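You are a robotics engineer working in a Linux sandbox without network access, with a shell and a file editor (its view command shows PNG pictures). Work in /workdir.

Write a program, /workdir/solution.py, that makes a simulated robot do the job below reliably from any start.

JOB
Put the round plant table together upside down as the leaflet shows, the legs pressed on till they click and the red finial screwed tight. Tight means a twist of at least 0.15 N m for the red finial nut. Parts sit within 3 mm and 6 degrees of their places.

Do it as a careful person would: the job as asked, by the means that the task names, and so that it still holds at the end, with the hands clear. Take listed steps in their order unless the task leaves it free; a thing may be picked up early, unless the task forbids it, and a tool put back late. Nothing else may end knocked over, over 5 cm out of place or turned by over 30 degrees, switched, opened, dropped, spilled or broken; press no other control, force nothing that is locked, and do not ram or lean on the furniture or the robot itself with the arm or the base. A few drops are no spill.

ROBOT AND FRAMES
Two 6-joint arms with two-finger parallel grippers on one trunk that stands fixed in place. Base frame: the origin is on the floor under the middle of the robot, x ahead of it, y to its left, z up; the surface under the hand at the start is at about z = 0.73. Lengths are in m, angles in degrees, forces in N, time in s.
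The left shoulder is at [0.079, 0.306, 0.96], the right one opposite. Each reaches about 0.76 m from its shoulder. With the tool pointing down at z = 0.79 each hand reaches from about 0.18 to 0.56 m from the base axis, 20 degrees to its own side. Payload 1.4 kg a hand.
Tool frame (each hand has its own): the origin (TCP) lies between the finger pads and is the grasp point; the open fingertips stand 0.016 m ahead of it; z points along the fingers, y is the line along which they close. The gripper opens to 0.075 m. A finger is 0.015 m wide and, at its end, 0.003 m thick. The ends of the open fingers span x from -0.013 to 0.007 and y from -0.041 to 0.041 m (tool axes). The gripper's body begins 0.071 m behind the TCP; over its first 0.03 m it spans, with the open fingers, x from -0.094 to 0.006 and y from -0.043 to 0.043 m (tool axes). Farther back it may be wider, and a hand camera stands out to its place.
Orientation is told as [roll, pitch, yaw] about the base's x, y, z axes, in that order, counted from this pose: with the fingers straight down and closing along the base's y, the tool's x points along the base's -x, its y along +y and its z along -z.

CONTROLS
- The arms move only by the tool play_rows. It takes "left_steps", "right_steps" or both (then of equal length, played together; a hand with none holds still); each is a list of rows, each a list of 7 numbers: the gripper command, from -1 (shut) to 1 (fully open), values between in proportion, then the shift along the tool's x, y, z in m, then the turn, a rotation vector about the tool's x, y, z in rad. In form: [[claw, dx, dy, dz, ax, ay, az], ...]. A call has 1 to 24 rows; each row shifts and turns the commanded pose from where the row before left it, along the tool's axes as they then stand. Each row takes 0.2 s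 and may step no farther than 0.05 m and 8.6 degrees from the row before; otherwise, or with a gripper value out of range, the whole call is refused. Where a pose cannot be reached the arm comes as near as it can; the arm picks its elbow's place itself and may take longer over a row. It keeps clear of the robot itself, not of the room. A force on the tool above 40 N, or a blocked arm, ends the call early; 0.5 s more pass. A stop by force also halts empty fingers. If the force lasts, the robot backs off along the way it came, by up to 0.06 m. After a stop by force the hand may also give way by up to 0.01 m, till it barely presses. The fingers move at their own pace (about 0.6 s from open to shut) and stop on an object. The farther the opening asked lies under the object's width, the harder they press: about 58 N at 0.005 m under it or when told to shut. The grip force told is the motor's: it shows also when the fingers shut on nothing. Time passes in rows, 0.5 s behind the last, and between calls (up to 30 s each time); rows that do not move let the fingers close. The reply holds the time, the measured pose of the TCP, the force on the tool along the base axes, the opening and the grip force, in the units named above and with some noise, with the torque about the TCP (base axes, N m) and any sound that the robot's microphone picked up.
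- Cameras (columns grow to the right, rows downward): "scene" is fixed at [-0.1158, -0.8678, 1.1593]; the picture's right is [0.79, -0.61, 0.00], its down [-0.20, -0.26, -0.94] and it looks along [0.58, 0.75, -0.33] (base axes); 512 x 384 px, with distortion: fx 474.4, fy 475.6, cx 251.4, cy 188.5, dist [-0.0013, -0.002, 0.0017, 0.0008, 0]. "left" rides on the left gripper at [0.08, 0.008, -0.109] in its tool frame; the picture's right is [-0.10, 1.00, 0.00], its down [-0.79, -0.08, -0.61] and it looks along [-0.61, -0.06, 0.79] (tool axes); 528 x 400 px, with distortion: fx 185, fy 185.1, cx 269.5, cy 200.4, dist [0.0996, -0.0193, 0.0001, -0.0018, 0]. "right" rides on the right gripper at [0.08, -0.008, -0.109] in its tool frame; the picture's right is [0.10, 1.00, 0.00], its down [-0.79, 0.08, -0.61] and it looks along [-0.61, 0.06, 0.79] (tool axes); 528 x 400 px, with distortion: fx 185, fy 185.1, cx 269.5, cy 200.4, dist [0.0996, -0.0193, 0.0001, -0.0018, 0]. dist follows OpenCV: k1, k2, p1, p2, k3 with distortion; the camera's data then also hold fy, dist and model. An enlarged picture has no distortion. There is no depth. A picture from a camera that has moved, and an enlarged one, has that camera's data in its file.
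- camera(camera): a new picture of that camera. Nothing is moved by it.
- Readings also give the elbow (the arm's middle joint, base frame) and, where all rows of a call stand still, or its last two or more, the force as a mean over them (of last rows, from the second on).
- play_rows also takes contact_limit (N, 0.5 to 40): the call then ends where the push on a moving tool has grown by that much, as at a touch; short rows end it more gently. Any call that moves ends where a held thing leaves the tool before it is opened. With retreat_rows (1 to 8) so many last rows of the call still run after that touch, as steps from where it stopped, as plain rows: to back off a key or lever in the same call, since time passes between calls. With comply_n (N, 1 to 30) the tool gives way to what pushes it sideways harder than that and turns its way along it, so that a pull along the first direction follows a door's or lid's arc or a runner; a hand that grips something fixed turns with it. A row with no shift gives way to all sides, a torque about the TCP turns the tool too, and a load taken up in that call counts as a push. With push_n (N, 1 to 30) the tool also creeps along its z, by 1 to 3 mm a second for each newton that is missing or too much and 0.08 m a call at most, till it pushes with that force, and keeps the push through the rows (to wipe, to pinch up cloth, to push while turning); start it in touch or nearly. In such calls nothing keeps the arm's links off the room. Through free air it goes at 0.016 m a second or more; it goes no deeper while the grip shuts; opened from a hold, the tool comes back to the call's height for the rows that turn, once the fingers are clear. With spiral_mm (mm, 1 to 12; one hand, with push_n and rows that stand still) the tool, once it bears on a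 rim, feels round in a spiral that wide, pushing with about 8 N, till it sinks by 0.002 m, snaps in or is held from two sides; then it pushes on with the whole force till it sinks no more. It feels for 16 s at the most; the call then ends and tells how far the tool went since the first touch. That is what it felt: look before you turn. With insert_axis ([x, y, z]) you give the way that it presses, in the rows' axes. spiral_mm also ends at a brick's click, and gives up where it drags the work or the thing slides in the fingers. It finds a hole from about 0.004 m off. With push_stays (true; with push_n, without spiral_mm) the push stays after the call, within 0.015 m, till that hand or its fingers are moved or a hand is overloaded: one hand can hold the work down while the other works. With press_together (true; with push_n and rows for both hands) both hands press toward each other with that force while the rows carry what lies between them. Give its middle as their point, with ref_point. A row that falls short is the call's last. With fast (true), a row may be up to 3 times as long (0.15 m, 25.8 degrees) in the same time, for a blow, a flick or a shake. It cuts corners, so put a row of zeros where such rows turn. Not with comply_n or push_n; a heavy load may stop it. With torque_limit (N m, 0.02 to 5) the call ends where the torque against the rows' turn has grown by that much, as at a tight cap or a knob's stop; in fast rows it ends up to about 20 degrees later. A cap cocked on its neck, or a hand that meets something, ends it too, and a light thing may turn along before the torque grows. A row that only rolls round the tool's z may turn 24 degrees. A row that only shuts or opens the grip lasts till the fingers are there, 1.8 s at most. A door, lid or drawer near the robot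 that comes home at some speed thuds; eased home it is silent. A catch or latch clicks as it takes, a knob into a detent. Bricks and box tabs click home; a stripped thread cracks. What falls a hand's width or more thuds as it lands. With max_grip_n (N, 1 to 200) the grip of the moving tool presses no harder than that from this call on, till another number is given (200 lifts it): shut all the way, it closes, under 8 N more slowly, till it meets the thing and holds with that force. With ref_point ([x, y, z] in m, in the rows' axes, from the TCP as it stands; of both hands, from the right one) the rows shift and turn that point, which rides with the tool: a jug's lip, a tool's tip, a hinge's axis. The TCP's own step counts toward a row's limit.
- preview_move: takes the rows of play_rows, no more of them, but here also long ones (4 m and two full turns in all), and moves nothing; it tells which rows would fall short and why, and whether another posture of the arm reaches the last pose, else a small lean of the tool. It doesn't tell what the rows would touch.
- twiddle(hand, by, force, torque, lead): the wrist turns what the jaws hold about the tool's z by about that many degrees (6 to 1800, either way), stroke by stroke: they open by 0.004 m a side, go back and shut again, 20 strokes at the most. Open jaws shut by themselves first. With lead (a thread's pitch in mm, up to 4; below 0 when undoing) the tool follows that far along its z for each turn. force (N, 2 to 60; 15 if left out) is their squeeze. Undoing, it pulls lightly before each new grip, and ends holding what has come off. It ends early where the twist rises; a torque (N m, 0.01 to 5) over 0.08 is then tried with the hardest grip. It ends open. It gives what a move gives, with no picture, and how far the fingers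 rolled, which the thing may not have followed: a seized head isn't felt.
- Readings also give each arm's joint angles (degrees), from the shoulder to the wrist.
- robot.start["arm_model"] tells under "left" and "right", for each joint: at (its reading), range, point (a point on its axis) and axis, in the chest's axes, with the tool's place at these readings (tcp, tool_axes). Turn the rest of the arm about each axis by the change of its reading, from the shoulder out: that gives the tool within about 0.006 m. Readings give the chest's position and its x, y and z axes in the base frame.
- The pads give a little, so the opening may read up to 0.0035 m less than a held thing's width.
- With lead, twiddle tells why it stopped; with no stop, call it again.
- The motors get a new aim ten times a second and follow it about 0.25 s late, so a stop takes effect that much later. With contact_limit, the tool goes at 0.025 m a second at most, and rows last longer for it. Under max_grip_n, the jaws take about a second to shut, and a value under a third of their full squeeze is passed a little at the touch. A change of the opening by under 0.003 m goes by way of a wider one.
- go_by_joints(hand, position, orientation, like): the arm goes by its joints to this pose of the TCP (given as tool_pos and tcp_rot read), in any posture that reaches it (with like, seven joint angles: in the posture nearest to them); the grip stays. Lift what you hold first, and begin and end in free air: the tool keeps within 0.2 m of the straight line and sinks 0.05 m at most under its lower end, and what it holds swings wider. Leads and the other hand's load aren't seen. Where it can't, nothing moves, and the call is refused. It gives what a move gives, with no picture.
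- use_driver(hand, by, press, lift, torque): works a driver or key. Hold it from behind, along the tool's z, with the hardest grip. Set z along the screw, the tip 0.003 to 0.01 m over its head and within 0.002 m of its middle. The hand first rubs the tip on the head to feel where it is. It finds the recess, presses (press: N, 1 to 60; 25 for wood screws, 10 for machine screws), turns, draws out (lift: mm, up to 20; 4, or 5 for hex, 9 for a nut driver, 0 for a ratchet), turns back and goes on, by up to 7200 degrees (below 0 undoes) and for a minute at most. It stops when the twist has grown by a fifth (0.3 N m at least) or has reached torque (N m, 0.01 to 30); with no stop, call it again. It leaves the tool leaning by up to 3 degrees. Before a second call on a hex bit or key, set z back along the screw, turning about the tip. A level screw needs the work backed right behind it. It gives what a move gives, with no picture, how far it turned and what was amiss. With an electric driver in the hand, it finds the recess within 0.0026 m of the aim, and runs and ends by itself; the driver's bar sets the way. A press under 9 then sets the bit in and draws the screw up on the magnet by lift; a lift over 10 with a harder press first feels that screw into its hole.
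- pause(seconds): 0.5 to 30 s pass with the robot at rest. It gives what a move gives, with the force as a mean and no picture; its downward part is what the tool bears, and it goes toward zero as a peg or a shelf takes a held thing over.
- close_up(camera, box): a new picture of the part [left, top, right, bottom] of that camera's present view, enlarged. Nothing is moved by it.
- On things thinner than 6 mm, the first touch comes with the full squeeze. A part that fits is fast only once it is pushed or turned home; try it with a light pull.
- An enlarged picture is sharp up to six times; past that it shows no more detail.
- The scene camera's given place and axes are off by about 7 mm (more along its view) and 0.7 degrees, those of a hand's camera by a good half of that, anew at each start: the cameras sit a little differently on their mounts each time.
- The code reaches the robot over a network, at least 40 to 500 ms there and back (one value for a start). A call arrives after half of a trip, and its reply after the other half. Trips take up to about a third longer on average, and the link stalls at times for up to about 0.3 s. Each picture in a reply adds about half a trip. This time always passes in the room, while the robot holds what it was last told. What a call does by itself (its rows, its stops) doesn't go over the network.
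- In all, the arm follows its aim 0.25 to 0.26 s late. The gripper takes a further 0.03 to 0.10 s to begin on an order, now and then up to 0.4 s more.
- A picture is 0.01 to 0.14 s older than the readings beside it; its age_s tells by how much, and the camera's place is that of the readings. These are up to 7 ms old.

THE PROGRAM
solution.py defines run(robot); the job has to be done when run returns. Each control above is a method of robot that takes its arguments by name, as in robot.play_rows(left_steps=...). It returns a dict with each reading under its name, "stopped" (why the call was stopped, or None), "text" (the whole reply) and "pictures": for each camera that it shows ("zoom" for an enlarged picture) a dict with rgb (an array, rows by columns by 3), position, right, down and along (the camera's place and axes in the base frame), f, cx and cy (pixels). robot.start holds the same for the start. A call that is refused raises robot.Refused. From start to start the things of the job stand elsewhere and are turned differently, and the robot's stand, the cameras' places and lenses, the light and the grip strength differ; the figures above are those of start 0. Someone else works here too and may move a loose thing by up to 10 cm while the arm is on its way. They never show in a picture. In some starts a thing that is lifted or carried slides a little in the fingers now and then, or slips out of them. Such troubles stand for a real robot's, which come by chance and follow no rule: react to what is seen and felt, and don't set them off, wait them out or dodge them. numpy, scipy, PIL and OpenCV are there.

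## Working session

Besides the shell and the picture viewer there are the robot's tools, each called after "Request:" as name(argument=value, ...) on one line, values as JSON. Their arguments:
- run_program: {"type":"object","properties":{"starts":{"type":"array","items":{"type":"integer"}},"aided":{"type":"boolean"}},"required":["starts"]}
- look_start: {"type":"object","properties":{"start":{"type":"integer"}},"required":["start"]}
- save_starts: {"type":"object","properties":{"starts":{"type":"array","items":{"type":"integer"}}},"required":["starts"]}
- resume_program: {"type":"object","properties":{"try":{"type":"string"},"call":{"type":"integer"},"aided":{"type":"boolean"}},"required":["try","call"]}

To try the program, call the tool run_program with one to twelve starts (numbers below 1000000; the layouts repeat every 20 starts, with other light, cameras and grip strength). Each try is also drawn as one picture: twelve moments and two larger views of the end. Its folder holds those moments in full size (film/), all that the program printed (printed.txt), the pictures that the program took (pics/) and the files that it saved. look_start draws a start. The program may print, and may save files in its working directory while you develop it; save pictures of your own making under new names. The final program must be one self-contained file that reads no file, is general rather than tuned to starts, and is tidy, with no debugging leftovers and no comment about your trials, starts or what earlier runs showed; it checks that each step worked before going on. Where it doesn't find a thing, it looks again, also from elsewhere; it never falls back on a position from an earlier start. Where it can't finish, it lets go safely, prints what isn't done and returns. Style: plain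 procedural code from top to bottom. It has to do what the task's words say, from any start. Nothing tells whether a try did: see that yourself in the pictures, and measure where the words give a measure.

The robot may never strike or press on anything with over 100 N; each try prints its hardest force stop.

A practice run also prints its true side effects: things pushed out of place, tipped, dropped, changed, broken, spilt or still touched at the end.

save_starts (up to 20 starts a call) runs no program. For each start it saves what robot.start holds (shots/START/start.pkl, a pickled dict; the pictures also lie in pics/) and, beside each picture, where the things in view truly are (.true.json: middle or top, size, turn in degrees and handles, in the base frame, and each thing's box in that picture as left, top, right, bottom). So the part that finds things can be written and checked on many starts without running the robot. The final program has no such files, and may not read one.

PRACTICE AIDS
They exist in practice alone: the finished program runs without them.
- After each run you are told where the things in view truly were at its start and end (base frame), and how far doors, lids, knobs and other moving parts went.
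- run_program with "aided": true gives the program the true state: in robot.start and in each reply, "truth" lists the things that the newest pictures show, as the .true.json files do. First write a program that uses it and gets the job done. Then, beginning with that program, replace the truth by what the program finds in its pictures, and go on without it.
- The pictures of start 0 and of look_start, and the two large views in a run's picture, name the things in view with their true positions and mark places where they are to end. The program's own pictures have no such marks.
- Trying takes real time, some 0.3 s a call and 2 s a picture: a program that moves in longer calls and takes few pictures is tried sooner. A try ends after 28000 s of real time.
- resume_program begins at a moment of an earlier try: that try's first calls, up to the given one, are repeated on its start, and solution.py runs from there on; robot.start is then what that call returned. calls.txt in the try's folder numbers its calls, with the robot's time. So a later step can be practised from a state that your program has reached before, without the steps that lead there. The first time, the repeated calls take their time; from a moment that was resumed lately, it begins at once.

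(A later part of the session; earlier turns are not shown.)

View /workdir/v/m.png

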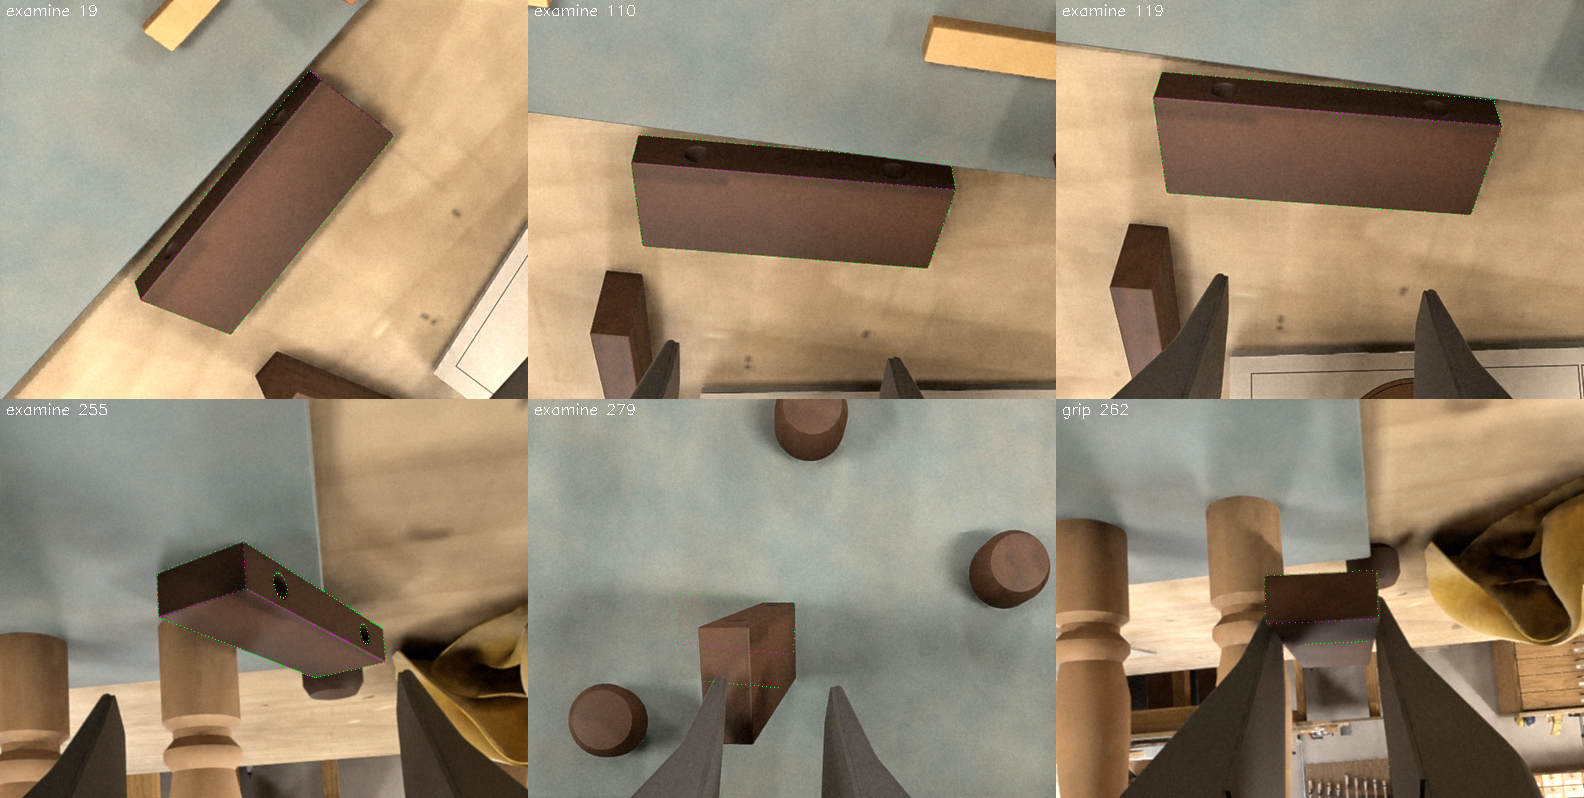

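```bash
cd /workdir; wc -l src/*.py; cat mk.sh; cat src/g_plan.py
```

```text
   213 src/a_geom.py
   115 src/b_shapes.py
   156 src/c_vision.py
   389 src/d_arm.py
   167 src/e_look.py
   297 src/f_find.py
   242 src/g_plan.py
   159 src/h_watch.py
   479 src/i_work.py
    56 src/y_dev.py
  2273 total
#!/bin/bash
# usage: mk.sh main.py
cat /workdir/src/[a-y]_*.py $1 > /workdir/solution.py
python3 -m pyflakes /workdir/solution.py 2>/dev/null | head; python3 -c "import ast;ast.parse(open('/workdir/solution.py').read())"


# ------------------------------------------------------------------------------------------------ planning the grips

PINCH = np.array([-2, 0, 9]) * MM
TIP = 15.5 * MM * Z
STAND_OFF = 0.06
LIFT = 0.04

# Where the pads may take a part: the point (mm), the axis along which they close, the width there (mm) and a cost.
STRETCHER_PINCHES = [((x, 0, z), Y, 24, (x - 28) / 60 + (z - 10) / 15) for x in (28, 48, 68) for z in (10, 12.5)]
PINCHES = dict(rail=[((x, 0, z), Y, 13, x / 70 + (z - 18) / 15) for x in (0, 20, 36) for z in (18, 24)]
               + [((x, y, 15), Z, 30, x / 120) for x in (0, 20, 36) for y in (-6, 6)],
               leg=[((0, 0, 128), Y, 24, 0), ((0, 0, 70), Y, 26, 0.5)],
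               lower=STRETCHER_PINCHES, upper=STRETCHER_PINCHES,
               nut=[((0, 0, z), Y, 25, (z - 8.5) ** 2 / 70) for z in (2.5, 5, 7.5, 10.5, 13, 15)],
               foot=[((0, 0, z), Y, 28, (z - 9.8) ** 2 / 70) for z in (2.1, 4.1, 6.3, 8.3, 11.3, 13.3, 15.5, 17.5)])

# A long part swings into line as the pads close on it, so the hand may take it askew: (lean, turn) in degrees.
SKEWS = [(0, 0)] + [(way * lean, way * yaw) for way in (-1, 1) for lean, yaw in ((8, 0), (16, 0), (0, 18), (0, 30), (0, 42))]


def grips_on(kind):
    """All grips on a kind of part: the tool's poses in the part's frame, the widths and the costs."""
    grips = []
    body = [dict(solids=PALM + CAMERA_BOOM, T=np.eye(4))]
    for (point, axis, width, cost), angle in itertools.product(PINCHES[kind], np.arange(0, 360, 7.5) * DEG):
        for closing in (axis,) if kind in ROUND else (axis, -axis):
            along = turn(angle * axis) @ X
            T = pose(np.array(point) * MM, np.column_stack([np.cross(closing, along), closing, along])) @ pose(-PINCH)
            if distances(body, apply(inverse(T), POINTS[kind]), floor=-1).min() > 6 * MM:
                grips.append((T, width * MM, cost))
    return [np.array(column) for column in zip(*grips)]


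def symmetries(kind):
    return np.array([pose(rotation=turn(angle * Z)) for angle in np.arange(0, 360, 15 if kind in ROUND else 180) * DEG])


def skewed(tools, skew):
    """Tool poses, leaned sideways and turned about their pinch points."""
    pinches, lean = spread_out(tools, PINCH[None])[:, 0], skew[0] * DEG
    axes = unit(np.cross(tools[:, :3, 1], Z))
    cross = np.cross(np.eye(3), axes[:, None])
    moved = tools.copy()
    moved[:, :3, :3] = turn(skew[1] * DEG * Z) @ (np.eye(3) + np.sin(lean) * cross + (1 - np.cos(lean)) * cross @ cross) @ tools[:, :3, :3]
    moved[:, :3, 3] = pinches - moved[:, :3, :3] @ PINCH
    return moved


def strain(arm, tools):
    """What speaks against these tool poses: a strong tilt, and joints near their limits (inf beyond them)."""
    costs = np.full(len(tools), np.inf)
    likely = (tools[:, 2, 2] < -0.2) & (np.abs(tools[:, 2, 1]) < 0.55) & (length(tools[:, :2, 3] - arm['base'][:2]) < 0.74)
    room = room_in_joints(posture_for(arm, tools[likely]))
    costs[likely] = np.where(room > 2 * DEG, 0.8 * (1 + tools[likely, 2, 2]) + np.maximum(1 - room / (16 * DEG), 0) ** 2, np.inf)
    return costs


def crowding(arm, tools, opening, gripped, bodies):
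    """What speaks against these tool poses for being near to things, also on the ways in and up (inf for a touch)."""
    costs, points = np.zeros(len(tools)), hand_points(arm, opening)
    for back, up in ((0, 0), (0, 0.006), (0, LIFT), (STAND_OFF, 0), (0, LIFT / 2), (0.015, 0), (0.035, 0)):
        left = np.flatnonzero(np.isfinite(costs))
        postures = posture_for(arm, pose(up * Z) @ tools[left] @ pose(-back * Z))
        costs[left[room_in_joints(postures) < 0.5 * DEG]] = np.inf
        postures, left = postures[np.isfinite(costs[left])], np.flatnonzero(np.isfinite(costs))
        if not len(left):
            return costs
        gaps = clearance(arm, postures, points, bodies + gripped * (back + up == 0))
        wanted = 0.007 + 0.1 * (back + up)
        costs[left] += np.where(gaps > MM, 0.5 * (back + up > 0) * np.maximum(1 - gaps / wanted, 0) ** 2, np.inf)
    wider = distances(bodies, spread_out(tools[left], hand_points(arm, opening + 4 * MM)), floor=0).min(1)
    costs[left] += np.clip(1 - wider / MM, 0, 2)
    return costs


def free_spots(world, part, count):
    """Poses on the bare felt in which a part may be set down between two grips."""
    kind, random = part['kind'], world['random']
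    ups = dict(rail=(Z, X, X, Y), leg=(Z,), lower=(Z,), upper=(Z,)).get(kind, (Z, X, X, X, -Z))
    poses = np.array([pose((*random.uniform((-0.13, -0.38), (0.13, 0.38)), BOARD_HEIGHT))
                      @ resting_pose(kind, ups[k % len(ups)], random.uniform(0, 2 * np.pi)) for k in range(12 * count)])
    poses = world['board']['T'] @ poses[np.all(np.abs(spread_out(poses, POINTS[kind])[..., :2]) < (0.135, 0.385), (1, 2))]
    bodies = without(scenery(world), part, world['board']) + [dict(world['board'], solids=SOLIDS['board'][2:])]
    return list(poses[distances(bodies, spread_out(poses, POINTS[kind]), floor=0).min(1) > 0.015][:count])


def cheapest_route(costs, first, hops):
    """The cheapest chain of (station, grip) pairs that ends at station 0, and its cost.

    costs[station, grip] is the cost of taking or leaving the part there; first[grip] that of getting it into the hand.
    """
    onward, layers = np.where(np.arange(len(costs)) == 0, 0, np.inf), []
    for _ in range(hops):
        leaving = costs + onward[:, None]
        taking = costs + leaving.min(0)
        layers.append((leaving.argmin(0), taking.argmin(1)))
        onward = np.concatenate([[0], taking.min(1)[1:]])
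    totals = first + leaving.min(0)
    grip = totals.argmin()
    route = [(layers.pop()[0][grip], grip)]
    while route[-1][0] and layers:
        stations, grips = layers.pop()
        grip = grips[route[-1][0]]
        route += [(route[-1][0], grip), (stations[grip], grip)]
    return route, totals.min()


def plan_moves(world, part, goal, spots):
    """How to get a part from where it is to the goal, if need be by setting it down on some of the spots.

    Returns the cost and the steps; each tells the arm, its tool's pose, the opening and the part's pose.
    With no goal, it is enough to get the part into a hand.
    """
    kind, arms = part['kind'], list(world['arms'].values())
    grips, widths, prices = grips_on(kind)
    holder = next((arm for arm in arms if arm['held'] is part), None)
    if holder:
        grips[0], widths[0], prices[0] = inverse(holder['grip']), holder['opening'] + 2 * MM, 0
    variants, bodies = symmetries(kind) @ grips[:, None], without(scenery(world), part)
    skews = [] if holder else SKEWS[:1] if kind in ROUND else SKEWS
    stations = [(T, SKEWS[0]) for T in [part['T'] if goal is None else goal] + spots] + [(part['T'], skew) for skew in skews]
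    tips = np.array([(6.5, 0, 15.5), (-6.2, 0, 15.5), (-92, 0, -52), (104, 0, -119)]) * MM

    def rate(station, arm, chosen):
        T, skew = stations[station]
        tools = skewed((T @ variants[chosen]).reshape(-1, 4, 4), skew)
        above = spread_out(tools, tips)[..., 2].min(1) > ground_under(world, apply(T, POINTS[kind]))[:, 2].min() + 1.5 * MM
        costs = np.full(len(tools), np.inf)
        costs[above] = 1 + strain(arm, tools[above]) * (1 if station else 2) + abs(skew[0]) / 12 + abs(skew[1]) / 25
        for failed in world['tried']:
            costs += 0.8 * (length(spread_out(tools, tips) - apply(failed, tips)).max(1) < 0.05)
        return tools, costs.reshape(-1, variants.shape[1]) + prices[chosen, None]

    costs = np.array([np.concatenate([rate(station, arm, slice(None))[1].min(1) for arm in arms])
                      for station in range(len(stations))], np.float32)
    if holder and 'misfit' in part:
        costs[0, ::len(grips)] = np.inf
    unchecked, steps, count = np.ones(costs.shape, np.float32), {}, 1 + len(spots)
    if goal is None:
        costs[0] = unchecked[0] = 0
    for attempt in range(1500):
        guessed = costs + unchecked * (0.05 + 0.005 * attempt)
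        if holder:
            first = np.where(np.arange(costs.shape[1]) == len(grips) * (holder is arms[1]), 0, np.inf)
        else:
            first = guessed[count:].min(0)
        route, total = cheapest_route(guessed[:count], first, 4 if spots else 1)
        if not holder:
            route.insert(0, (count + guessed[count:, route[0][1]].argmin(), route[0][1]))
        doubtful = [pair for pair in (route[0], route[-1], *route) if unchecked[pair]]
        if np.isinf(total):
            break
        if not doubtful:
            goal is None or note('plan', kind, total, attempt, [(steps[p]['arm']['name'], int(np.arccos(-steps[p]['tool'][2, 2]) / DEG), stations[p[0]][1], float(costs[p])) for p in route])  # DEV
            return total, [steps[pair] for pair in route if pair in steps]
        station, column = doubtful[0]
        arm, grip = arms[column // len(grips)], column % len(grips)
        (T, skew), (tools, (found,)) = stations[station], rate(station, arm, [grip])
        usable, plain = np.isfinite(found), found.copy()
        for spare, price in ((12, 0), (7, 0.6)):
            opening = widths[grip] + (spare + 0.7 * length(skew)) * MM
            found[usable] = plain[usable] + price + crowding(arm, tools[usable], opening, [dict(part, T=T)], bodies)
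            if np.isfinite(found.min()):
                break
        costs[station, column], unchecked[station, column] = found.min(), 0
        steps[station, column] = dict(arm=arm, tool=tools[found.argmin()], opening=opening, width=widths[grip], T=T,
                                      grip=inverse(variants[grip, found.argmin()]), skew=length(skew) * DEG, cost=found.min())
    return np.inf, []


def touches_on(part):
    """The tool's poses in which the fingertips rest on top of a part, spread out along it if it is long."""
    middle, long = middle_of(part), part['kind'] not in ROUND and abs(part['T'][2, 0]) < 0.5
    skin = apply(part['T'], SKINS[part['kind']]) - middle
    crown = middle + Z * np.mean([skin[length((skin - side * long * 0.025 * part['T'][:3, 0])[:, :2]) < 5 * MM, 2].max()
                                  for side in (-1, 1)])
    yaws = np.arctan2(*part['T'][1::-1, 0]) + np.array([-90, 90]) * DEG if long else np.arange(0, 360, 15) * DEG
    turns = [turn(yaw * Z) @ turn((180 - tilt) * DEG * Y) @ turn(roll * DEG * Z)
             for yaw in yaws for tilt in range(-30 * long, 80, 6) for roll in ((0,) if long else (0, -45, 45, -90, 90))]
    tips = [TIP + np.clip(-5 * R[2], -1, 1) * [6.4 * MM, 2.6 * MM, 0] for R in turns]
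    return np.array([pose(crown - R @ tip, R) for R, tip in zip(turns, tips)]), long * 0.047


def plan_slide(world, part):
    """How to slide a part along the ground, under the fingertips, to where it is easiest to take; as plan_moves."""
    (touches, opening), bodies, pivot = touches_on(part), without(scenery(world), part), pose(middle_of(part))
    outline, best = points_of(part) + 1.5 * MM * Z, (np.inf, [])
    room = min(distances(bodies, outline, floor=0).min() - 0.5 * MM, MM)
    ways = [np.array([*ring(far, 0.0, heading * DEG), 0, 0, yaw * DEG]) for far in (0.02, 0.04, 0.06)
            for heading in range(0, 360, 30) for yaw in ((0, -25, 25, -50, 50) if opening else (0,))]
    for way in ways:
        moves = np.array([nudged(pivot, share * way) @ inverse(pivot) for share in np.linspace(0, 1, 7)])
        swept, effort = spread_out(moves, outline), 10 * length(way[:3]) + 0.5 * abs(way[5])
        if effort + 1.3 > best[0] or distances(bodies, swept, floor=0).min() < room or np.ptp(ground_under(world, swept[-1])[:, 2]):
            continue
        offers = []
        for arm in world['arms'].values():
            joints = room_in_joints(posture_for(arm, moves[::3, None] @ touches)).min(0)
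            costs = 0.8 * (1 + touches[:, 2, 2]) + np.maximum(1 - joints / (16 * DEG), 0) ** 2
            chosen = np.argsort(np.where(joints > 2 * DEG, costs, np.inf))[:min(12, np.sum(joints > 2 * DEG))]
            costs = costs[chosen] + np.max([crowding(arm, move @ touches[chosen], opening, [], bodies) for move in moves[::3]], 0)
            offers += [(cost, arm, tool) for cost, tool in zip(costs, touches[chosen]) if np.isfinite(cost)]
        if offers:
            cost, arm, tool = min(offers, key=lambda offer: offer[0])
            slid = dict(part, T=moves[-1] @ part['T'])
            taking = plan_moves(dict(world, parts=without(world['parts'], part), tried=[]), slid, None, [])[0]
            best = min(best, (effort + cost + taking, [dict(arm=arm, tool=tool, opening=opening, moves=moves)]), key=lambda plan: plan[0])
    note('plan slide', part['kind'], best[0], [(s['arm']['name'], s['tool'], inverse(pivot) @ s['moves'][-1] @ pivot) for s in best[1]])  # DEV
    return best


def next_step(world, part, goal):
    """The next thing to do with a part on its way to the goal: where to take it or, once held, where to leave it."""
    cost, steps = plan_moves(world, part, goal, [])
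    for count in (120, 300):
        if cost > 4 + len(steps) if count == 120 else not steps:
            cost, steps = plan_moves(world, part, goal, part.get('via', []) + free_spots(world, part, count))
    if not any(arm['held'] for arm in world['arms'].values()) and (not steps or steps[0]['cost'] > 3):
        steps = plan_slide(world, part)[1] or steps
    if not steps:
        raise Setback('no grip leads the %s to its place' % part['kind'])
    part['via'] = [step['T'] for step in steps[1:-1]]
    return steps[0]


def places_for(kind):
    """The poses, in the frame of the table's top, in which the parts of a kind are put on; the nut is only started."""
    if kind == 'rail':
        return [pose(rotation=turn(k * 90 * DEG * Z)) @ pose((0.06, 0, 0.016), turn(90 * DEG * Z)) for k in range(4)]
    if kind in ('leg', 'foot'):
        return [pose(np.array([*at, 16 if kind == 'leg' else 163]) * MM) for at in CORNERS]
    return [pose(0.169 * Z)] if kind == 'nut' else [pose(0.151 * Z, turn(yaw * DEG * Z)) for yaw in (45, 135)]


def next_place(world, part):
    """The free place for a part that lies farthest from the arm nearest to it, so that nothing gets walled in."""
    taken, mouths = [other['place'] for other in world['parts'] if 'place' in other], MOUTHS[part['kind']]
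    free = [T for T in places_for(part['kind']) if all(length(apply(T, mouths[0]) - apply(place, mouths)).min() > 0.005 for place in taken)]
    base = min((arm['base'] for arm in world['arms'].values()), key=lambda base: length(base - middle_of(part)))
    return max(free, key=lambda T: length((world['top']['T'] @ T)[:3, 3] - base))
```

```bash
cd /workdir; cat src/i_work.py; cat main.py
```

```text
# --------------------------------------------------------------------------------------------- taking and leaving parts

# How far a held part commonly shifts and turns in the fingers, along the tool's axes.
CREEP = np.array([1, 0.4, 1]) * MM, np.array([0.7, 2, 0.7]) * DEG


def park(world, arm):
    """Takes an arm out of the way, to its own side."""
    goal = np.array([55 * arm['side'], 0, 10, 80, 0, 0]) * DEG
    if length(goal - arm['angles']) > 5 * DEG:
        travel(world, arm, goal)


def held_part(arm):
    return dict(arm['held'], T=hand_pose(arm) @ arm['grip'])


def measure_grip(world, arm, view, shift, tilt):
    """Measures how the held part sits between the fingers.

    Since it was last known it has likely moved by no more than shift and tilt; a farther slide needs plainer evidence.
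    """
    hand, part = hand_pose(arm), held_part(arm)
    small, axes = part['kind'] in SMALL, np.kron(np.eye(2), hand[:3, :3])
    pivot = pose(middle_of(part) if small else apply(hand, PINCH), hand[:3, :3])
    bare, fits = dict(view, hands=hand_bodies(hand, arm['opening'])), []
    rolled = [(3, way * lean) for lean in range(50, 180, 25) for way in (-1, 1) if small]
    for widening, lean in [(1, 0), (3, 0), (3, -12), (3, 12), (4, -25), (4, 25)] + rolled:
        information = axes @ spread(shift * [widening, 1, widening], tilt * widening) @ axes.T
        steps = search_steps(resolution(view, pivot[:3, 3]) * widening * (max(shift) + max(tilt) * 0.04) / MM)
        guess = dict(part, T=pivot @ pose(rotation=turn(lean * DEG * Y)) @ inverse(pivot) @ part['T'])
        fit = fit_pose([bare], [guess], scenery(world), pivot, information, steps[:1] + steps)
        fit = judge(world, [bare], {**part, **fit, 'T': fit['T'] @ inverse(pivot) @ guess['T']}, scenery(world))
        slid, swung = length(twist_between(pivot, fit['T'] @ inverse(part['T']) @ pivot).reshape(2, 3))
        doubt = min(0.07, 6 * slid + 0.3 * swung) + (15 if small else 4) * slid + 0.04 * swung
        fits.append(dict(fit, merit=fit['merit'] - 0.15 * fit['holes'] - doubt))
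        if max(fit['share'] - fit['spill'] for fit in fits) > (0.87 if len(fits) < 6 else 0.8) and len(fits) <= 6:
            break
    best = max(fits, key=lambda fit: fit['merit'])
    note('grip', twist_between(np.eye(4), inverse(pivot) @ best['T'] @ inverse(part['T']) @ pivot), best['share'], [f['merit'] for f in fits], best['count'], arm['opening'] / MM)  # DEV
    keep(world, 'grip', bare, part=part, best=best, hand=hand, opening=arm['opening'], shift=shift, tilt=tilt)  # DEV
    if best['share'] > 0.4:
        arm['grip'] = inverse(hand) @ best['T']


def back_off(world, arm, way):
    """Moves the hand by as much of this way as the arm can reach."""
    for share in (1, 0.7, 0.4):
        T = shifted(hand_pose(arm), share * way)
        if room_in_joints(posture_for(arm, T)) > 0:
            return glide(world, arm, T)


def let_go(world, arm, opening):
    """Eases the arm, opens the fingers and draws them back."""
    if arm['held']:
        arm['held']['T'], arm['held'] = held_part(arm)['T'], None
    ease(world, arm, opening)
    back_off(world, arm, -STAND_OFF * hand_pose(arm)[:3, 2])


def approach(world, arm, part, step):
    """Brings the fingers to a loose part; tells the tool's pose, or None if the part lies otherwise than planned for."""
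    before, kind = part['T'], part['kind']
    park(world, other_arm(world, arm))
    world['tried'].append(step['tool'])
    travel(world, arm, reach(arm, step['tool'] @ pose(-STAND_OFF * Z)), step['opening'])
    observe(world, arm)
    if not examine(world, arm, part) or part['kind'] != kind:
        review(world, part)
        raise Setback('the %s is not seen where it was' % kind)
    if kind in ROUND:
        part['T'] = pose(part['T'][:3, 3], swing(before[:3, 2], part['T'][:3, 2]) @ before[:3, :3])
    tool = part['T'] @ inverse(before) @ step['tool']
    change = twist_between(step['tool'], tool)
    if length(change[:3]) > 0.008 or length(change[3:]) > 6 * DEG or room_in_joints(posture_for(arm, tool)) < 0:
        world['tried'].pop()
        return None
    glide(world, arm, tool @ pose(-0.024 * Z))
    home_in(world, arm, tool @ pose(-0.022 * Z), [PINCH], (1.6, 6), 3, tool[:3, 2] / -tool[2, 2])
    return tool


def take(world, arm, part, step):
    """Picks a loose part up, unless a close look shows that it lies otherwise than the step was planned for."""
    tool = approach(world, arm, part, step)
    if tool is None:
        return
    glide(world, arm, tool @ pose(-0.001 * Z), pace=0.01)
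    if home_in(world, arm, tool, [PINCH], (2.5, 1.8), 3) > 2.2:
        let_go(world, arm, step['opening'])
        raise Setback('the fingers do not get down to the %s' % part['kind'])
    set_fingers(world, arm, 0)
    note('closed', arm['opening'] / MM, arm['squeeze'], twist_between(tool, hand_pose(arm)))  # DEV
    if not -5 * MM < arm['opening'] - step['width'] < 4 * MM + 0.02 * step['skew']:
        let_go(world, arm, max(step['opening'], arm['opening'] + 0.01))
        raise Setback('the fingers missed the %s' % part['kind'])
    offset = apply(inverse(hand_pose(arm)) @ tool, PINCH) - PINCH
    arm.update(held=part, grip=shifted(step['grip'], offset * [1, 0, 1]))
    part.pop('misfit', None)
    world['tried'] = []
    drop_views(world)
    back_off(world, arm, LIFT * Z)
    view = look(world, arm['name'], surroundings(held_part(arm), 0.012))
    measure_grip(world, arm, view, np.array([2, 0.7, 2]) * MM, np.array([2, 3, 2]) * DEG + 0.2 * step['skew'])


def slide(world, arm, part, step):
    """Slides a loose part along under the fingertips."""
    tool = approach(world, arm, part, step)
    if tool is None:
        return
    glide(world, arm, shifted(tool, 4 * MM * Z), pace=0.01)
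    home_in(world, arm, shifted(tool, 3 * MM * Z), [TIP], (1.5, 2), 3)
    postures = [reach(arm, move @ tool) for move in step['moves']]
    bear(world, arm, postures[:1] * 3 + postures + postures[-1:], -5 * Z, TIP, pace=0.01)
    note('slid', twist_between(tool, hand_pose(arm)), arm['force'] * MM)  # DEV
    ease(world, arm)
    back_off(world, arm, LIFT * Z)
    part['T'] = step['moves'][-1] @ part['T']
    drop_views(world)
    review(world, part)


def set_down(world, arm, T, opening):
    """Leaves the held part on the felt, at T."""
    travel(world, arm, reach(arm, shifted(T, 0.03 * Z) @ inverse(arm['grip'])))
    observe(world, arm)
    measure_grip(world, arm, look(world, arm['name'], surroundings(held_part(arm), 0.012)), *CREEP)
    tool = T @ inverse(arm['grip'])
    tool[2, 3] += max(0, BENCH_Z + BOARD_HEIGHT - apply(tool, carried_points(arm))[:, 2].min())
    glide(world, arm, shifted(tool, 0.006 * Z))
    home_in(world, arm, shifted(tool, 0.003 * Z), [PINCH], (1.5, 2), 2)
    bear(world, arm, [reach(arm, shifted(tool, height * MM * Z)) for height in (1, -1, -3)], 0, PINCH)
    let_go(world, arm, opening)
    drop_views(world)


def put_away(world, arm):
    """Leaves the held part anywhere on the bare felt, as near to a resting pose as its grip allows."""
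    opening, spots = arm['opening'] + 0.014, np.array(free_spots(world, arm['held'], 200)) @ inverse(arm['grip'])
    park(world, other_arm(world, arm))
    for tilt in sorted(np.arange(-90, 91, 10) * DEG, key=abs):
        tools = spots @ pose(rotation=turn(tilt * Y))
        tools[:, 2, 3] += BENCH_Z + BOARD_HEIGHT - spread_out(tools, carried_points(arm))[..., 2].min(1)
        tools = tools[np.isfinite(strain(arm, tools))]
        costs = strain(arm, tools) + crowding(arm, pose(2 * MM * Z) @ tools, opening, [], scenery(world))
        if np.isfinite(costs).any():
            return set_down(world, arm, tools[costs.argmin()] @ arm['grip'], opening)
    raise Setback('there is no room to put the %s down' % arm['held']['kind'])


# ---------------------------------------------------------------------------------------------- joining the parts

# How far each part slides on over its dowels, tenons or stud.
ENTRY = dict(rail=10 * MM, leg=16 * MM, lower=21 * MM, upper=21 * MM, nut=1 * MM, foot=9 * MM)
MOUTHS = {kind: np.array([solid['middle'] for solid in SOLIDS[kind]
                          if solid['paint'] == PAINT['hole'] and solid['middle'][2] < MM]) for kind in KIT}


def tool_over(world, arm, place, offset):
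    """The hand's pose that holds its part at this offset from a place on the table's top."""
    return shifted(world['top']['T'] @ place, offset) @ inverse(arm['grip'])


def offsets_from(world, part, place):
    """How far the mouths of a part's holes are from where they belong."""
    return apply(part['T'], MOUTHS[part['kind']]) - apply(world['top']['T'] @ place, MOUTHS[part['kind']])


def sight(world, arm, place):
    """Finds the hand, the table and the held part in one close picture of the place."""
    around = ring(0.05, np.array([[-0.01], [0.02]]), np.arange(8) * np.pi / 4).reshape(-1, 3)
    view = look(world, arm['name'], np.vstack([apply(world['top']['T'] @ place, around), points_of(held_part(arm))]))
    if locate_hand(world, arm, [view]):
        locate_top(world, view)
    measure_grip(world, arm, view, *CREEP)


def stirring(count, force):
    """Level forces that go round, grow and end, to help a part find its way and slide on."""
    return ring(np.append(np.linspace(0.3, 1, count - 2), [0, 0]) * force, 0.0, np.arange(count) * 60 * DEG)


def press(world, arm, place, heights, forces, first=()):
    """Leads the held part through these heights over its place under these forces, and tells how high it stays."""
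    postures = [*first, *(reach(arm, tool_over(world, arm, place, height * Z)) for height in heights)]
    bear(world, arm, postures, forces, arm['grip'][:3, 3])
    note('press', heights[-1] / MM, forces[-1] * MM, list(offsets_from(world, held_part(arm), place)), arm['force'] * MM)  # DEV
    return offsets_from(world, held_part(arm), place)[:, 2].max()


def start_on(world, arm, place, aside):
    """Lines the held part up just over its dowels and dips it onto them; tells how high it then is."""
    kind, seat = arm['held']['kind'], (world['top']['T'] @ place)[:3, 3]
    entry, shoulder = ENTRY[kind], np.eye(6)[1]
    # A leg comes down outside its corner, since the rails' ends leave it next to no room.
    outside = (kind == 'leg') * 0.08 * (seat - world['top']['T'][:3, 3]) * [1, 1, 0]
    glide(world, arm, tool_over(world, arm, place, outside + (entry + 8 * MM) * Z))
    home_in(world, arm, tool_over(world, arm, place, outside + (entry + 7 * MM) * Z), apply(arm['grip'], MOUTHS[kind]), (4, 4), 3)
    sight(world, arm, place)
    # The dip is the shoulder's alone, which makes its way certain.
    motion = jacobian(joint_frames(arm, arm['angles']), seat + entry * Z)[:3] @ shoulder
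    way = motion / -motion[2]
    home_in(world, arm, tool_over(world, arm, place, aside + (entry - 0.5 * MM) * Z - 4 * MM * way),
            apply(arm['grip'], MOUTHS[kind]), (0.7, 3), 7, way)
    gap = offsets_from(world, held_part(arm), place)[:, 2].max() - entry
    dip = [arm['angles'] + shoulder * depth / -motion[2] for depth in np.linspace(0.3, 1, 3) * (gap + 3.5 * MM)]
    return press(world, arm, place, entry - np.array([5, 6]) * MM, np.array([0, 0, 0, 0, 0, -1])[:, None] * Z, dip + dip[-1:])


def seat(world, arm, place, aside):
    """One try at putting the held part on its dowels or tenons and pressing it home; tells if it then sits."""
    part, entry = arm['held'], ENTRY[arm['held']['kind']]
    height = start_on(world, arm, place, aside)
    if abs(height - entry) < 3.5 * MM:
        height = press(world, arm, place, [entry - 4 * MM] * 14, stirring(14, 2.2) - Z)
    if height > entry - 3.5 * MM:
        return False
    height = press(world, arm, place, [height / 2, 0, 0, 0], np.array([1, 3, 5, 5])[:, None] * -Z)
    for force in (7, 10):
        if 'clicked' in part if part['kind'] == 'leg' else height < 0.5 * MM:
            break
        height = press(world, arm, place, [0] * 10, stirring(10, 2) - force * Z)
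    if part['kind'] == 'leg':
        return 'clicked' in part
    ease(world, arm)
    sight(world, arm, place)
    note('final', part['kind'], list(offsets_from(world, held_part(arm), place)))  # DEV
    return length(offsets_from(world, held_part(arm), place) + 0.7 * MM * Z).max() < 2.8 * MM


def mount(world, arm, place):
    """Joins the held part to the table, aiming a little aside each time if it does not go on."""
    part = arm['held']
    for attempt in range(6):
        aside = ring(1.2 * MM * (attempt > 1), 0.0, attempt * np.pi / 2)
        try:
            if (start_nut if part['kind'] == 'nut' else seat)(world, arm, place, aside):
                return
        except Stop:
            if 'clicked' in part:
                return
    back_off(world, arm, LIFT * Z)
    if part['kind'] != 'leg' or part['tries'] > 2:
        part['misfit'] = True
    raise Setback('the %s does not go on' % part['kind'])


def inspect(world, arm, newest):
    """Checks in a close picture that a part sits in its place, and its neighbours too; what doesn't is loose again."""
    view = look(world, arm['name'], surroundings(newest, 0.05))
    if not locate_hand(world, arm, [view]):
        return
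    locate_top(world, view)
    for part in landmarks(world)[2:]:
        if 'clicked' in part or 'turned' in part or distances([newest], points_of(part)).min() > 0.01:
            continue
        seated = fit_part(world, [view], part, spread(0.6 * MM, DEG), 0.002, without(scenery(world), part))
        note('confirm', part['kind'], part is newest, list(offsets_from(world, seated, part['place'])), seated['share'], seated['seen'])  # DEV
        keep(world, 'confirm', view, part=dict(part), best=seated) if part is newest else None  # DEV
        if seated['seen'] > 0.4 and seated['share'] < 0.7:
            free = measure_part(world, view, part)
            if free['share'] > max(0.7, seated['share'] + 0.2) and length(offsets_from(world, free, part['place'])).max() > 3 * MM:
                print('The %s is not in its place.' % part['kind'])
                part.update(free)
                del part['place']
            elif has_gone(world, view, part):
                forget(world, part)


# -------------------------------------------------------------------------------------------------- the finial nut

THREAD = 6 * MM
PITCH = 1 * MM
TIGHT = 0.15
NUT_OPENING = 41 * MM


def spun(T, angle):
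    """T turned clockwise about its own upright axis."""
    return T @ pose(rotation=turn(-angle * Z))


def stroke_for(world, arm, T, grip):
    """The pose from which the hand can turn a nut at T farthest with this grip, and how far that is."""
    starts = np.array([spun(T, angle) for angle in np.arange(0, 360, 15) * DEG])
    usable = strain(arm, starts @ inverse(grip)) < 1.0
    usable[usable] = np.isfinite(crowding(arm, starts[usable] @ inverse(grip), NUT_OPENING, [make_body('nut', T)], scenery(world)))
    runs = [len(list(itertools.takewhile(bool, np.roll(usable, -first)[:13]))) for first in range(24)]
    first = max(range(24), key=lambda first: runs[first] + 0.5 * usable[first - 1] + 0.4 * usable[(first + 13) % 24])
    return starts[first], (runs[first] - 1) * 15 * DEG


def arc(arm, T, first, last):
    """The postures that lead the hand round a nut at T, between these angles."""
    angles = np.linspace(first, last, 2 + int(abs(last - first) / (15.5 * DEG)))
    return [reach(arm, spun(T, angle) @ inverse(arm['grip'])) for angle in angles[1:]]


def wind(world, arm, T, first, last, push, **options):
    """Turns the nut at T between these angles, unless the move is stopped; tells the angle reached."""
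    try:
        bear(world, arm, arc(arm, T, first, last), -push * Z, arm['grip'][:3, 3], pace=0.045, **options)
    except Stop:
        return (first + last) / 2 + twist_between(hand_pose(arm) @ arm['grip'], spun(T, (first + last) / 2))[5]
    return last


def twist_felt(arm, T):
    return arm['torque'][2] + np.cross(hand_pose(arm)[:3, 3] - T[:3, 3], arm['force'])[2]


def start_nut(world, arm, place, aside):
    """One try at starting the held nut on its stud; tells if it then holds against a light push to either side."""
    if start_on(world, arm, place, aside) > ENTRY['nut'] + 3 * MM:
        return False
    T, span = stroke_for(world, arm, world['top']['T'] @ place, arm['grip'])
    wind(world, arm, T, 0, span, 3, torque_limit=0.3)
    posture, ends = arm['angles'], []
    for way in (1, -1):
        bear(world, arm, [posture] * 3, way * 1.5 * hand_pose(arm)[:3, 1], arm['grip'][:3, 3])
        ends.append(middle_of(held_part(arm)))
    note('final nut play', ends[0] - ends[1])  # DEV
    if length(ends[0] - ends[1]) < 5.5 * MM:
        bear(world, arm, [posture] * 3, 0, arm['grip'][:3, 3])
        return True
    follow(world, arm, arc(arm, shifted(T, 3 * MM * Z), span, 0))
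    return False


def grip_nut(world, arm, T):
    home_in(world, arm, T @ inverse(arm['grip']), [PINCH], (2, 2), 2)
    set_fingers(world, arm, 0)
    if not 21 * MM < arm['opening'] < 27 * MM:
        let_go(world, arm, NUT_OPENING)
        raise Setback('the fingers missed the nut')


def go_to_nut(world, T):
    """Brings the hand that can turn a nut at T farthest over it; tells the arm and its stroke."""
    grips = grips_on('nut')[0]
    grips = inverse(grips[np.isclose(spread_out(grips, PINCH[None])[:, 0, 2], 10.5 * MM) & (grips[:, 2, 2] < -0.75)])
    offers = [(arm, grip, *stroke_for(world, arm, T, grip)) for arm in world['arms'].values() for grip in grips]
    arm, grip, T, span = max(offers, key=lambda offer: offer[3] - offer[1][2, 2] - length(hand_pose(offer[0])[:3, 3] - T[:3, 3]))
    note('stroke', arm['name'], span / DEG, grip)  # DEV
    if span <= 0:
        raise Setback('no hand can turn the nut')
    park(world, other_arm(world, arm))
    travel(world, arm, reach(arm, T @ inverse(grip) @ pose(-0.04 * Z)), NUT_OPENING)
    locate_top(world, observe(world, arm))
    arm['grip'] = grip
    return arm, T[:3, :3], span


def tighten(world, nut):
    """Screws the started nut down stroke by stroke; once it binds, by small steps till the twist is well past tight."""
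    down = shifted(places_for('nut')[0], -THREAD * Z)
    arm, start, span = go_to_nut(world, world['top']['T'] @ down)
    glide(world, arm, pose(nut['T'][:3, 3], start) @ inverse(arm['grip']))
    # While the nut runs free, the twist that is felt is only the friction of the thread and of the joints.
    running, rises, angle, binds = nut.setdefault('running', [0.1]), [], 0, False
    while nut.setdefault('turned', 0) < 1.5 * 2 * np.pi * THREAD / PITCH:
        T = pose(nut['T'][:3, 3], start)
        if angle > span - 4 * DEG:
            ease(world, arm, NUT_OPENING)
            follow(world, arm, arc(arm, shifted(T, 2 * MM * Z), angle, 0), pace=0.045)
            angle = 0
        if arm['claw'] > -1:
            grip_nut(world, arm, T)
        before = angle
        if binds:
            # Bearing down keeps the table from turning along.
            angle = wind(world, arm, T, angle, angle + 4 * DEG, 7)
            rises.append(twist_felt(arm, T) - np.median(running))
            binds = len(rises) < 3 or max(rises[-3:]) > TIGHT / 2
        else:
            angle = wind(world, arm, T, angle, span, 4, torque_limit=0.25)
            running, rises = running + [twist_felt(arm, T)] * int(angle == span), []
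            binds = angle != span
        note('wind', angle / DEG, twist_felt(arm, T), inverse(T) @ hand_pose(arm) @ arm['grip'])  # DEV
        nut.update(turned=nut['turned'] + max(angle - before, 4 * DEG), running=running)
        nut['place'] = shifted(down, max(THREAD - PITCH * nut['turned'] / (2 * np.pi), 0) * Z)
        set_top(world, world['top']['T'])
        if len(rises) > 8 or sum(rises[-2:]) / 2 > 1.5 * TIGHT:
            break
    let_go(world, arm, NUT_OPENING)
    view = look(world, arm['name'], surroundings(nut, 0.04))
    locate_hand(world, arm, [view])
    locate_top(world, view)
    fit = fit_part(world, [view], nut, spread((0.5 * MM, 0.5 * MM, 2 * MM), DEG), 0.004, without(scenery(world), nut))
    note('final tight', rises, nut['turned'] / DEG, offsets_from(world, fit, down)[0], fit['share'])  # DEV
    keep(world, 'confirm', view, part=dict(nut), best=fit)  # DEV
    if sum(rises[-2:]) / 2 < TIGHT or offsets_from(world, fit, down)[0, 2] > 2 * MM:
        raise Setback('the nut is not down and tight')
    nut['tight'] = True


# --------------------------------------------------------------------------------------------------- the whole job

def install(world, part):
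    """Brings a loose part to its place, with as many changes of grip as that takes."""
    place = next_place(world, part)
    goal = world['top']['T'] @ place
    for _ in range(14):
        step = next_step(world, part, goal)
        arm = step['arm']
        if 'moves' in step:
            slide(world, arm, part, step)
        elif not arm['held']:
            take(world, arm, part, step)
        elif step['T'] is not goal:
            set_down(world, arm, step['tool'] @ arm['grip'], step['opening'])
        else:
            T = stroke_for(world, arm, goal, arm['grip'])[0] if part['kind'] == 'nut' else step['tool'] @ arm['grip']
            place = level_pose(place @ inverse(goal) @ T, place[2, 3])
            travel(world, arm, reach(arm, tool_over(world, arm, place, LIFT * Z)))
            locate_top(world, observe(world, arm))
            mount(world, arm, place)
            part.update(place=place, T=world['top']['T'] @ place)
            arm['held'] = None
            let_go(world, arm, step['opening'])
            return inspect(world, arm, part)
    raise Setback('the %s gets no nearer to its place' % part['kind'])


def still_to_do(world):
    """The steps that are left, in the leaflet's order: kinds of parts to put on, and the tightening."""
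    built = [part['kind'] for part in world['parts'] if 'place' in part]
    built += ['tightening' for part in world['parts'] if 'tight' in part]
    order = ('rail', 'leg', 'lower', 'upper', 'nut', 'tightening', 'foot')
    return [kind for kind in order for _ in range(KIT.get(kind, 1) - built.count(kind))]


def choose_part(world, kind):
    """The part to go on with: one that is in hand, else the handiest of this kind that has given the least trouble."""
    for arm in world['arms'].values():
        if arm['held']:
            return arm['held']
    if missing_kinds(world):
        search(world, [kind])
    parts = [part for part in loose_parts(world) if part['kind'] == kind]
    if not parts:
        raise Setback('no %s is to be seen' % kind)
    return min(parts, key=lambda part: part.get('tries', 0) + min(length(middle_of(part) - arm['base'])
                                                                  for arm in world['arms'].values()))


def assemble(world):
    """Works through the steps; after a setback it tries again, till too many have come without any headway."""
    setbacks, fewest = 0, len(still_to_do(world))
    while still_to_do(world) and setbacks < 7:
        kind = still_to_do(world)[0]
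        try:
            checkpoint(world)  # DEV
            if kind == 'tightening':
                note('===== tighten')  # DEV
                tighten(world, next(part for part in world['parts'] if part['kind'] == 'nut'))
            else:
                part = choose_part(world, kind)
                note('=====', part['kind'], part['T'])  # DEV
                part['tries'] = part.get('tries', 0) + 1
                install(world, part)
        except Setback as setback:
            print('Setback:', setback)
            note('SETBACK', setback)  # DEV
        left = len(still_to_do(world))
        setbacks, fewest = (setbacks + 1) * (left >= fewest), min(left, fewest)


def clear_hands(world):
    """Puts down what is still held and takes both arms away from the work."""
    for arm in world['arms'].values():
        with suppress(Setback):
            if arm['held']:
                put_away(world, arm)
            park(world, arm)


def job(robot):
    world = make_world(robot)
    try:
        get_bearings(world)
        for arm in world['arms'].values():
            reset_aim(world, arm)
        search(world, KIT)
        assemble(world)
        clear_hands(world)
    except Setback as setback:
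        print('Giving up:', setback)
    print('Not done: ' + ', '.join(still_to_do(world)) if still_to_do(world) else 'The table is put together.')

def run(robot):
    dev_run(job, robot)
```

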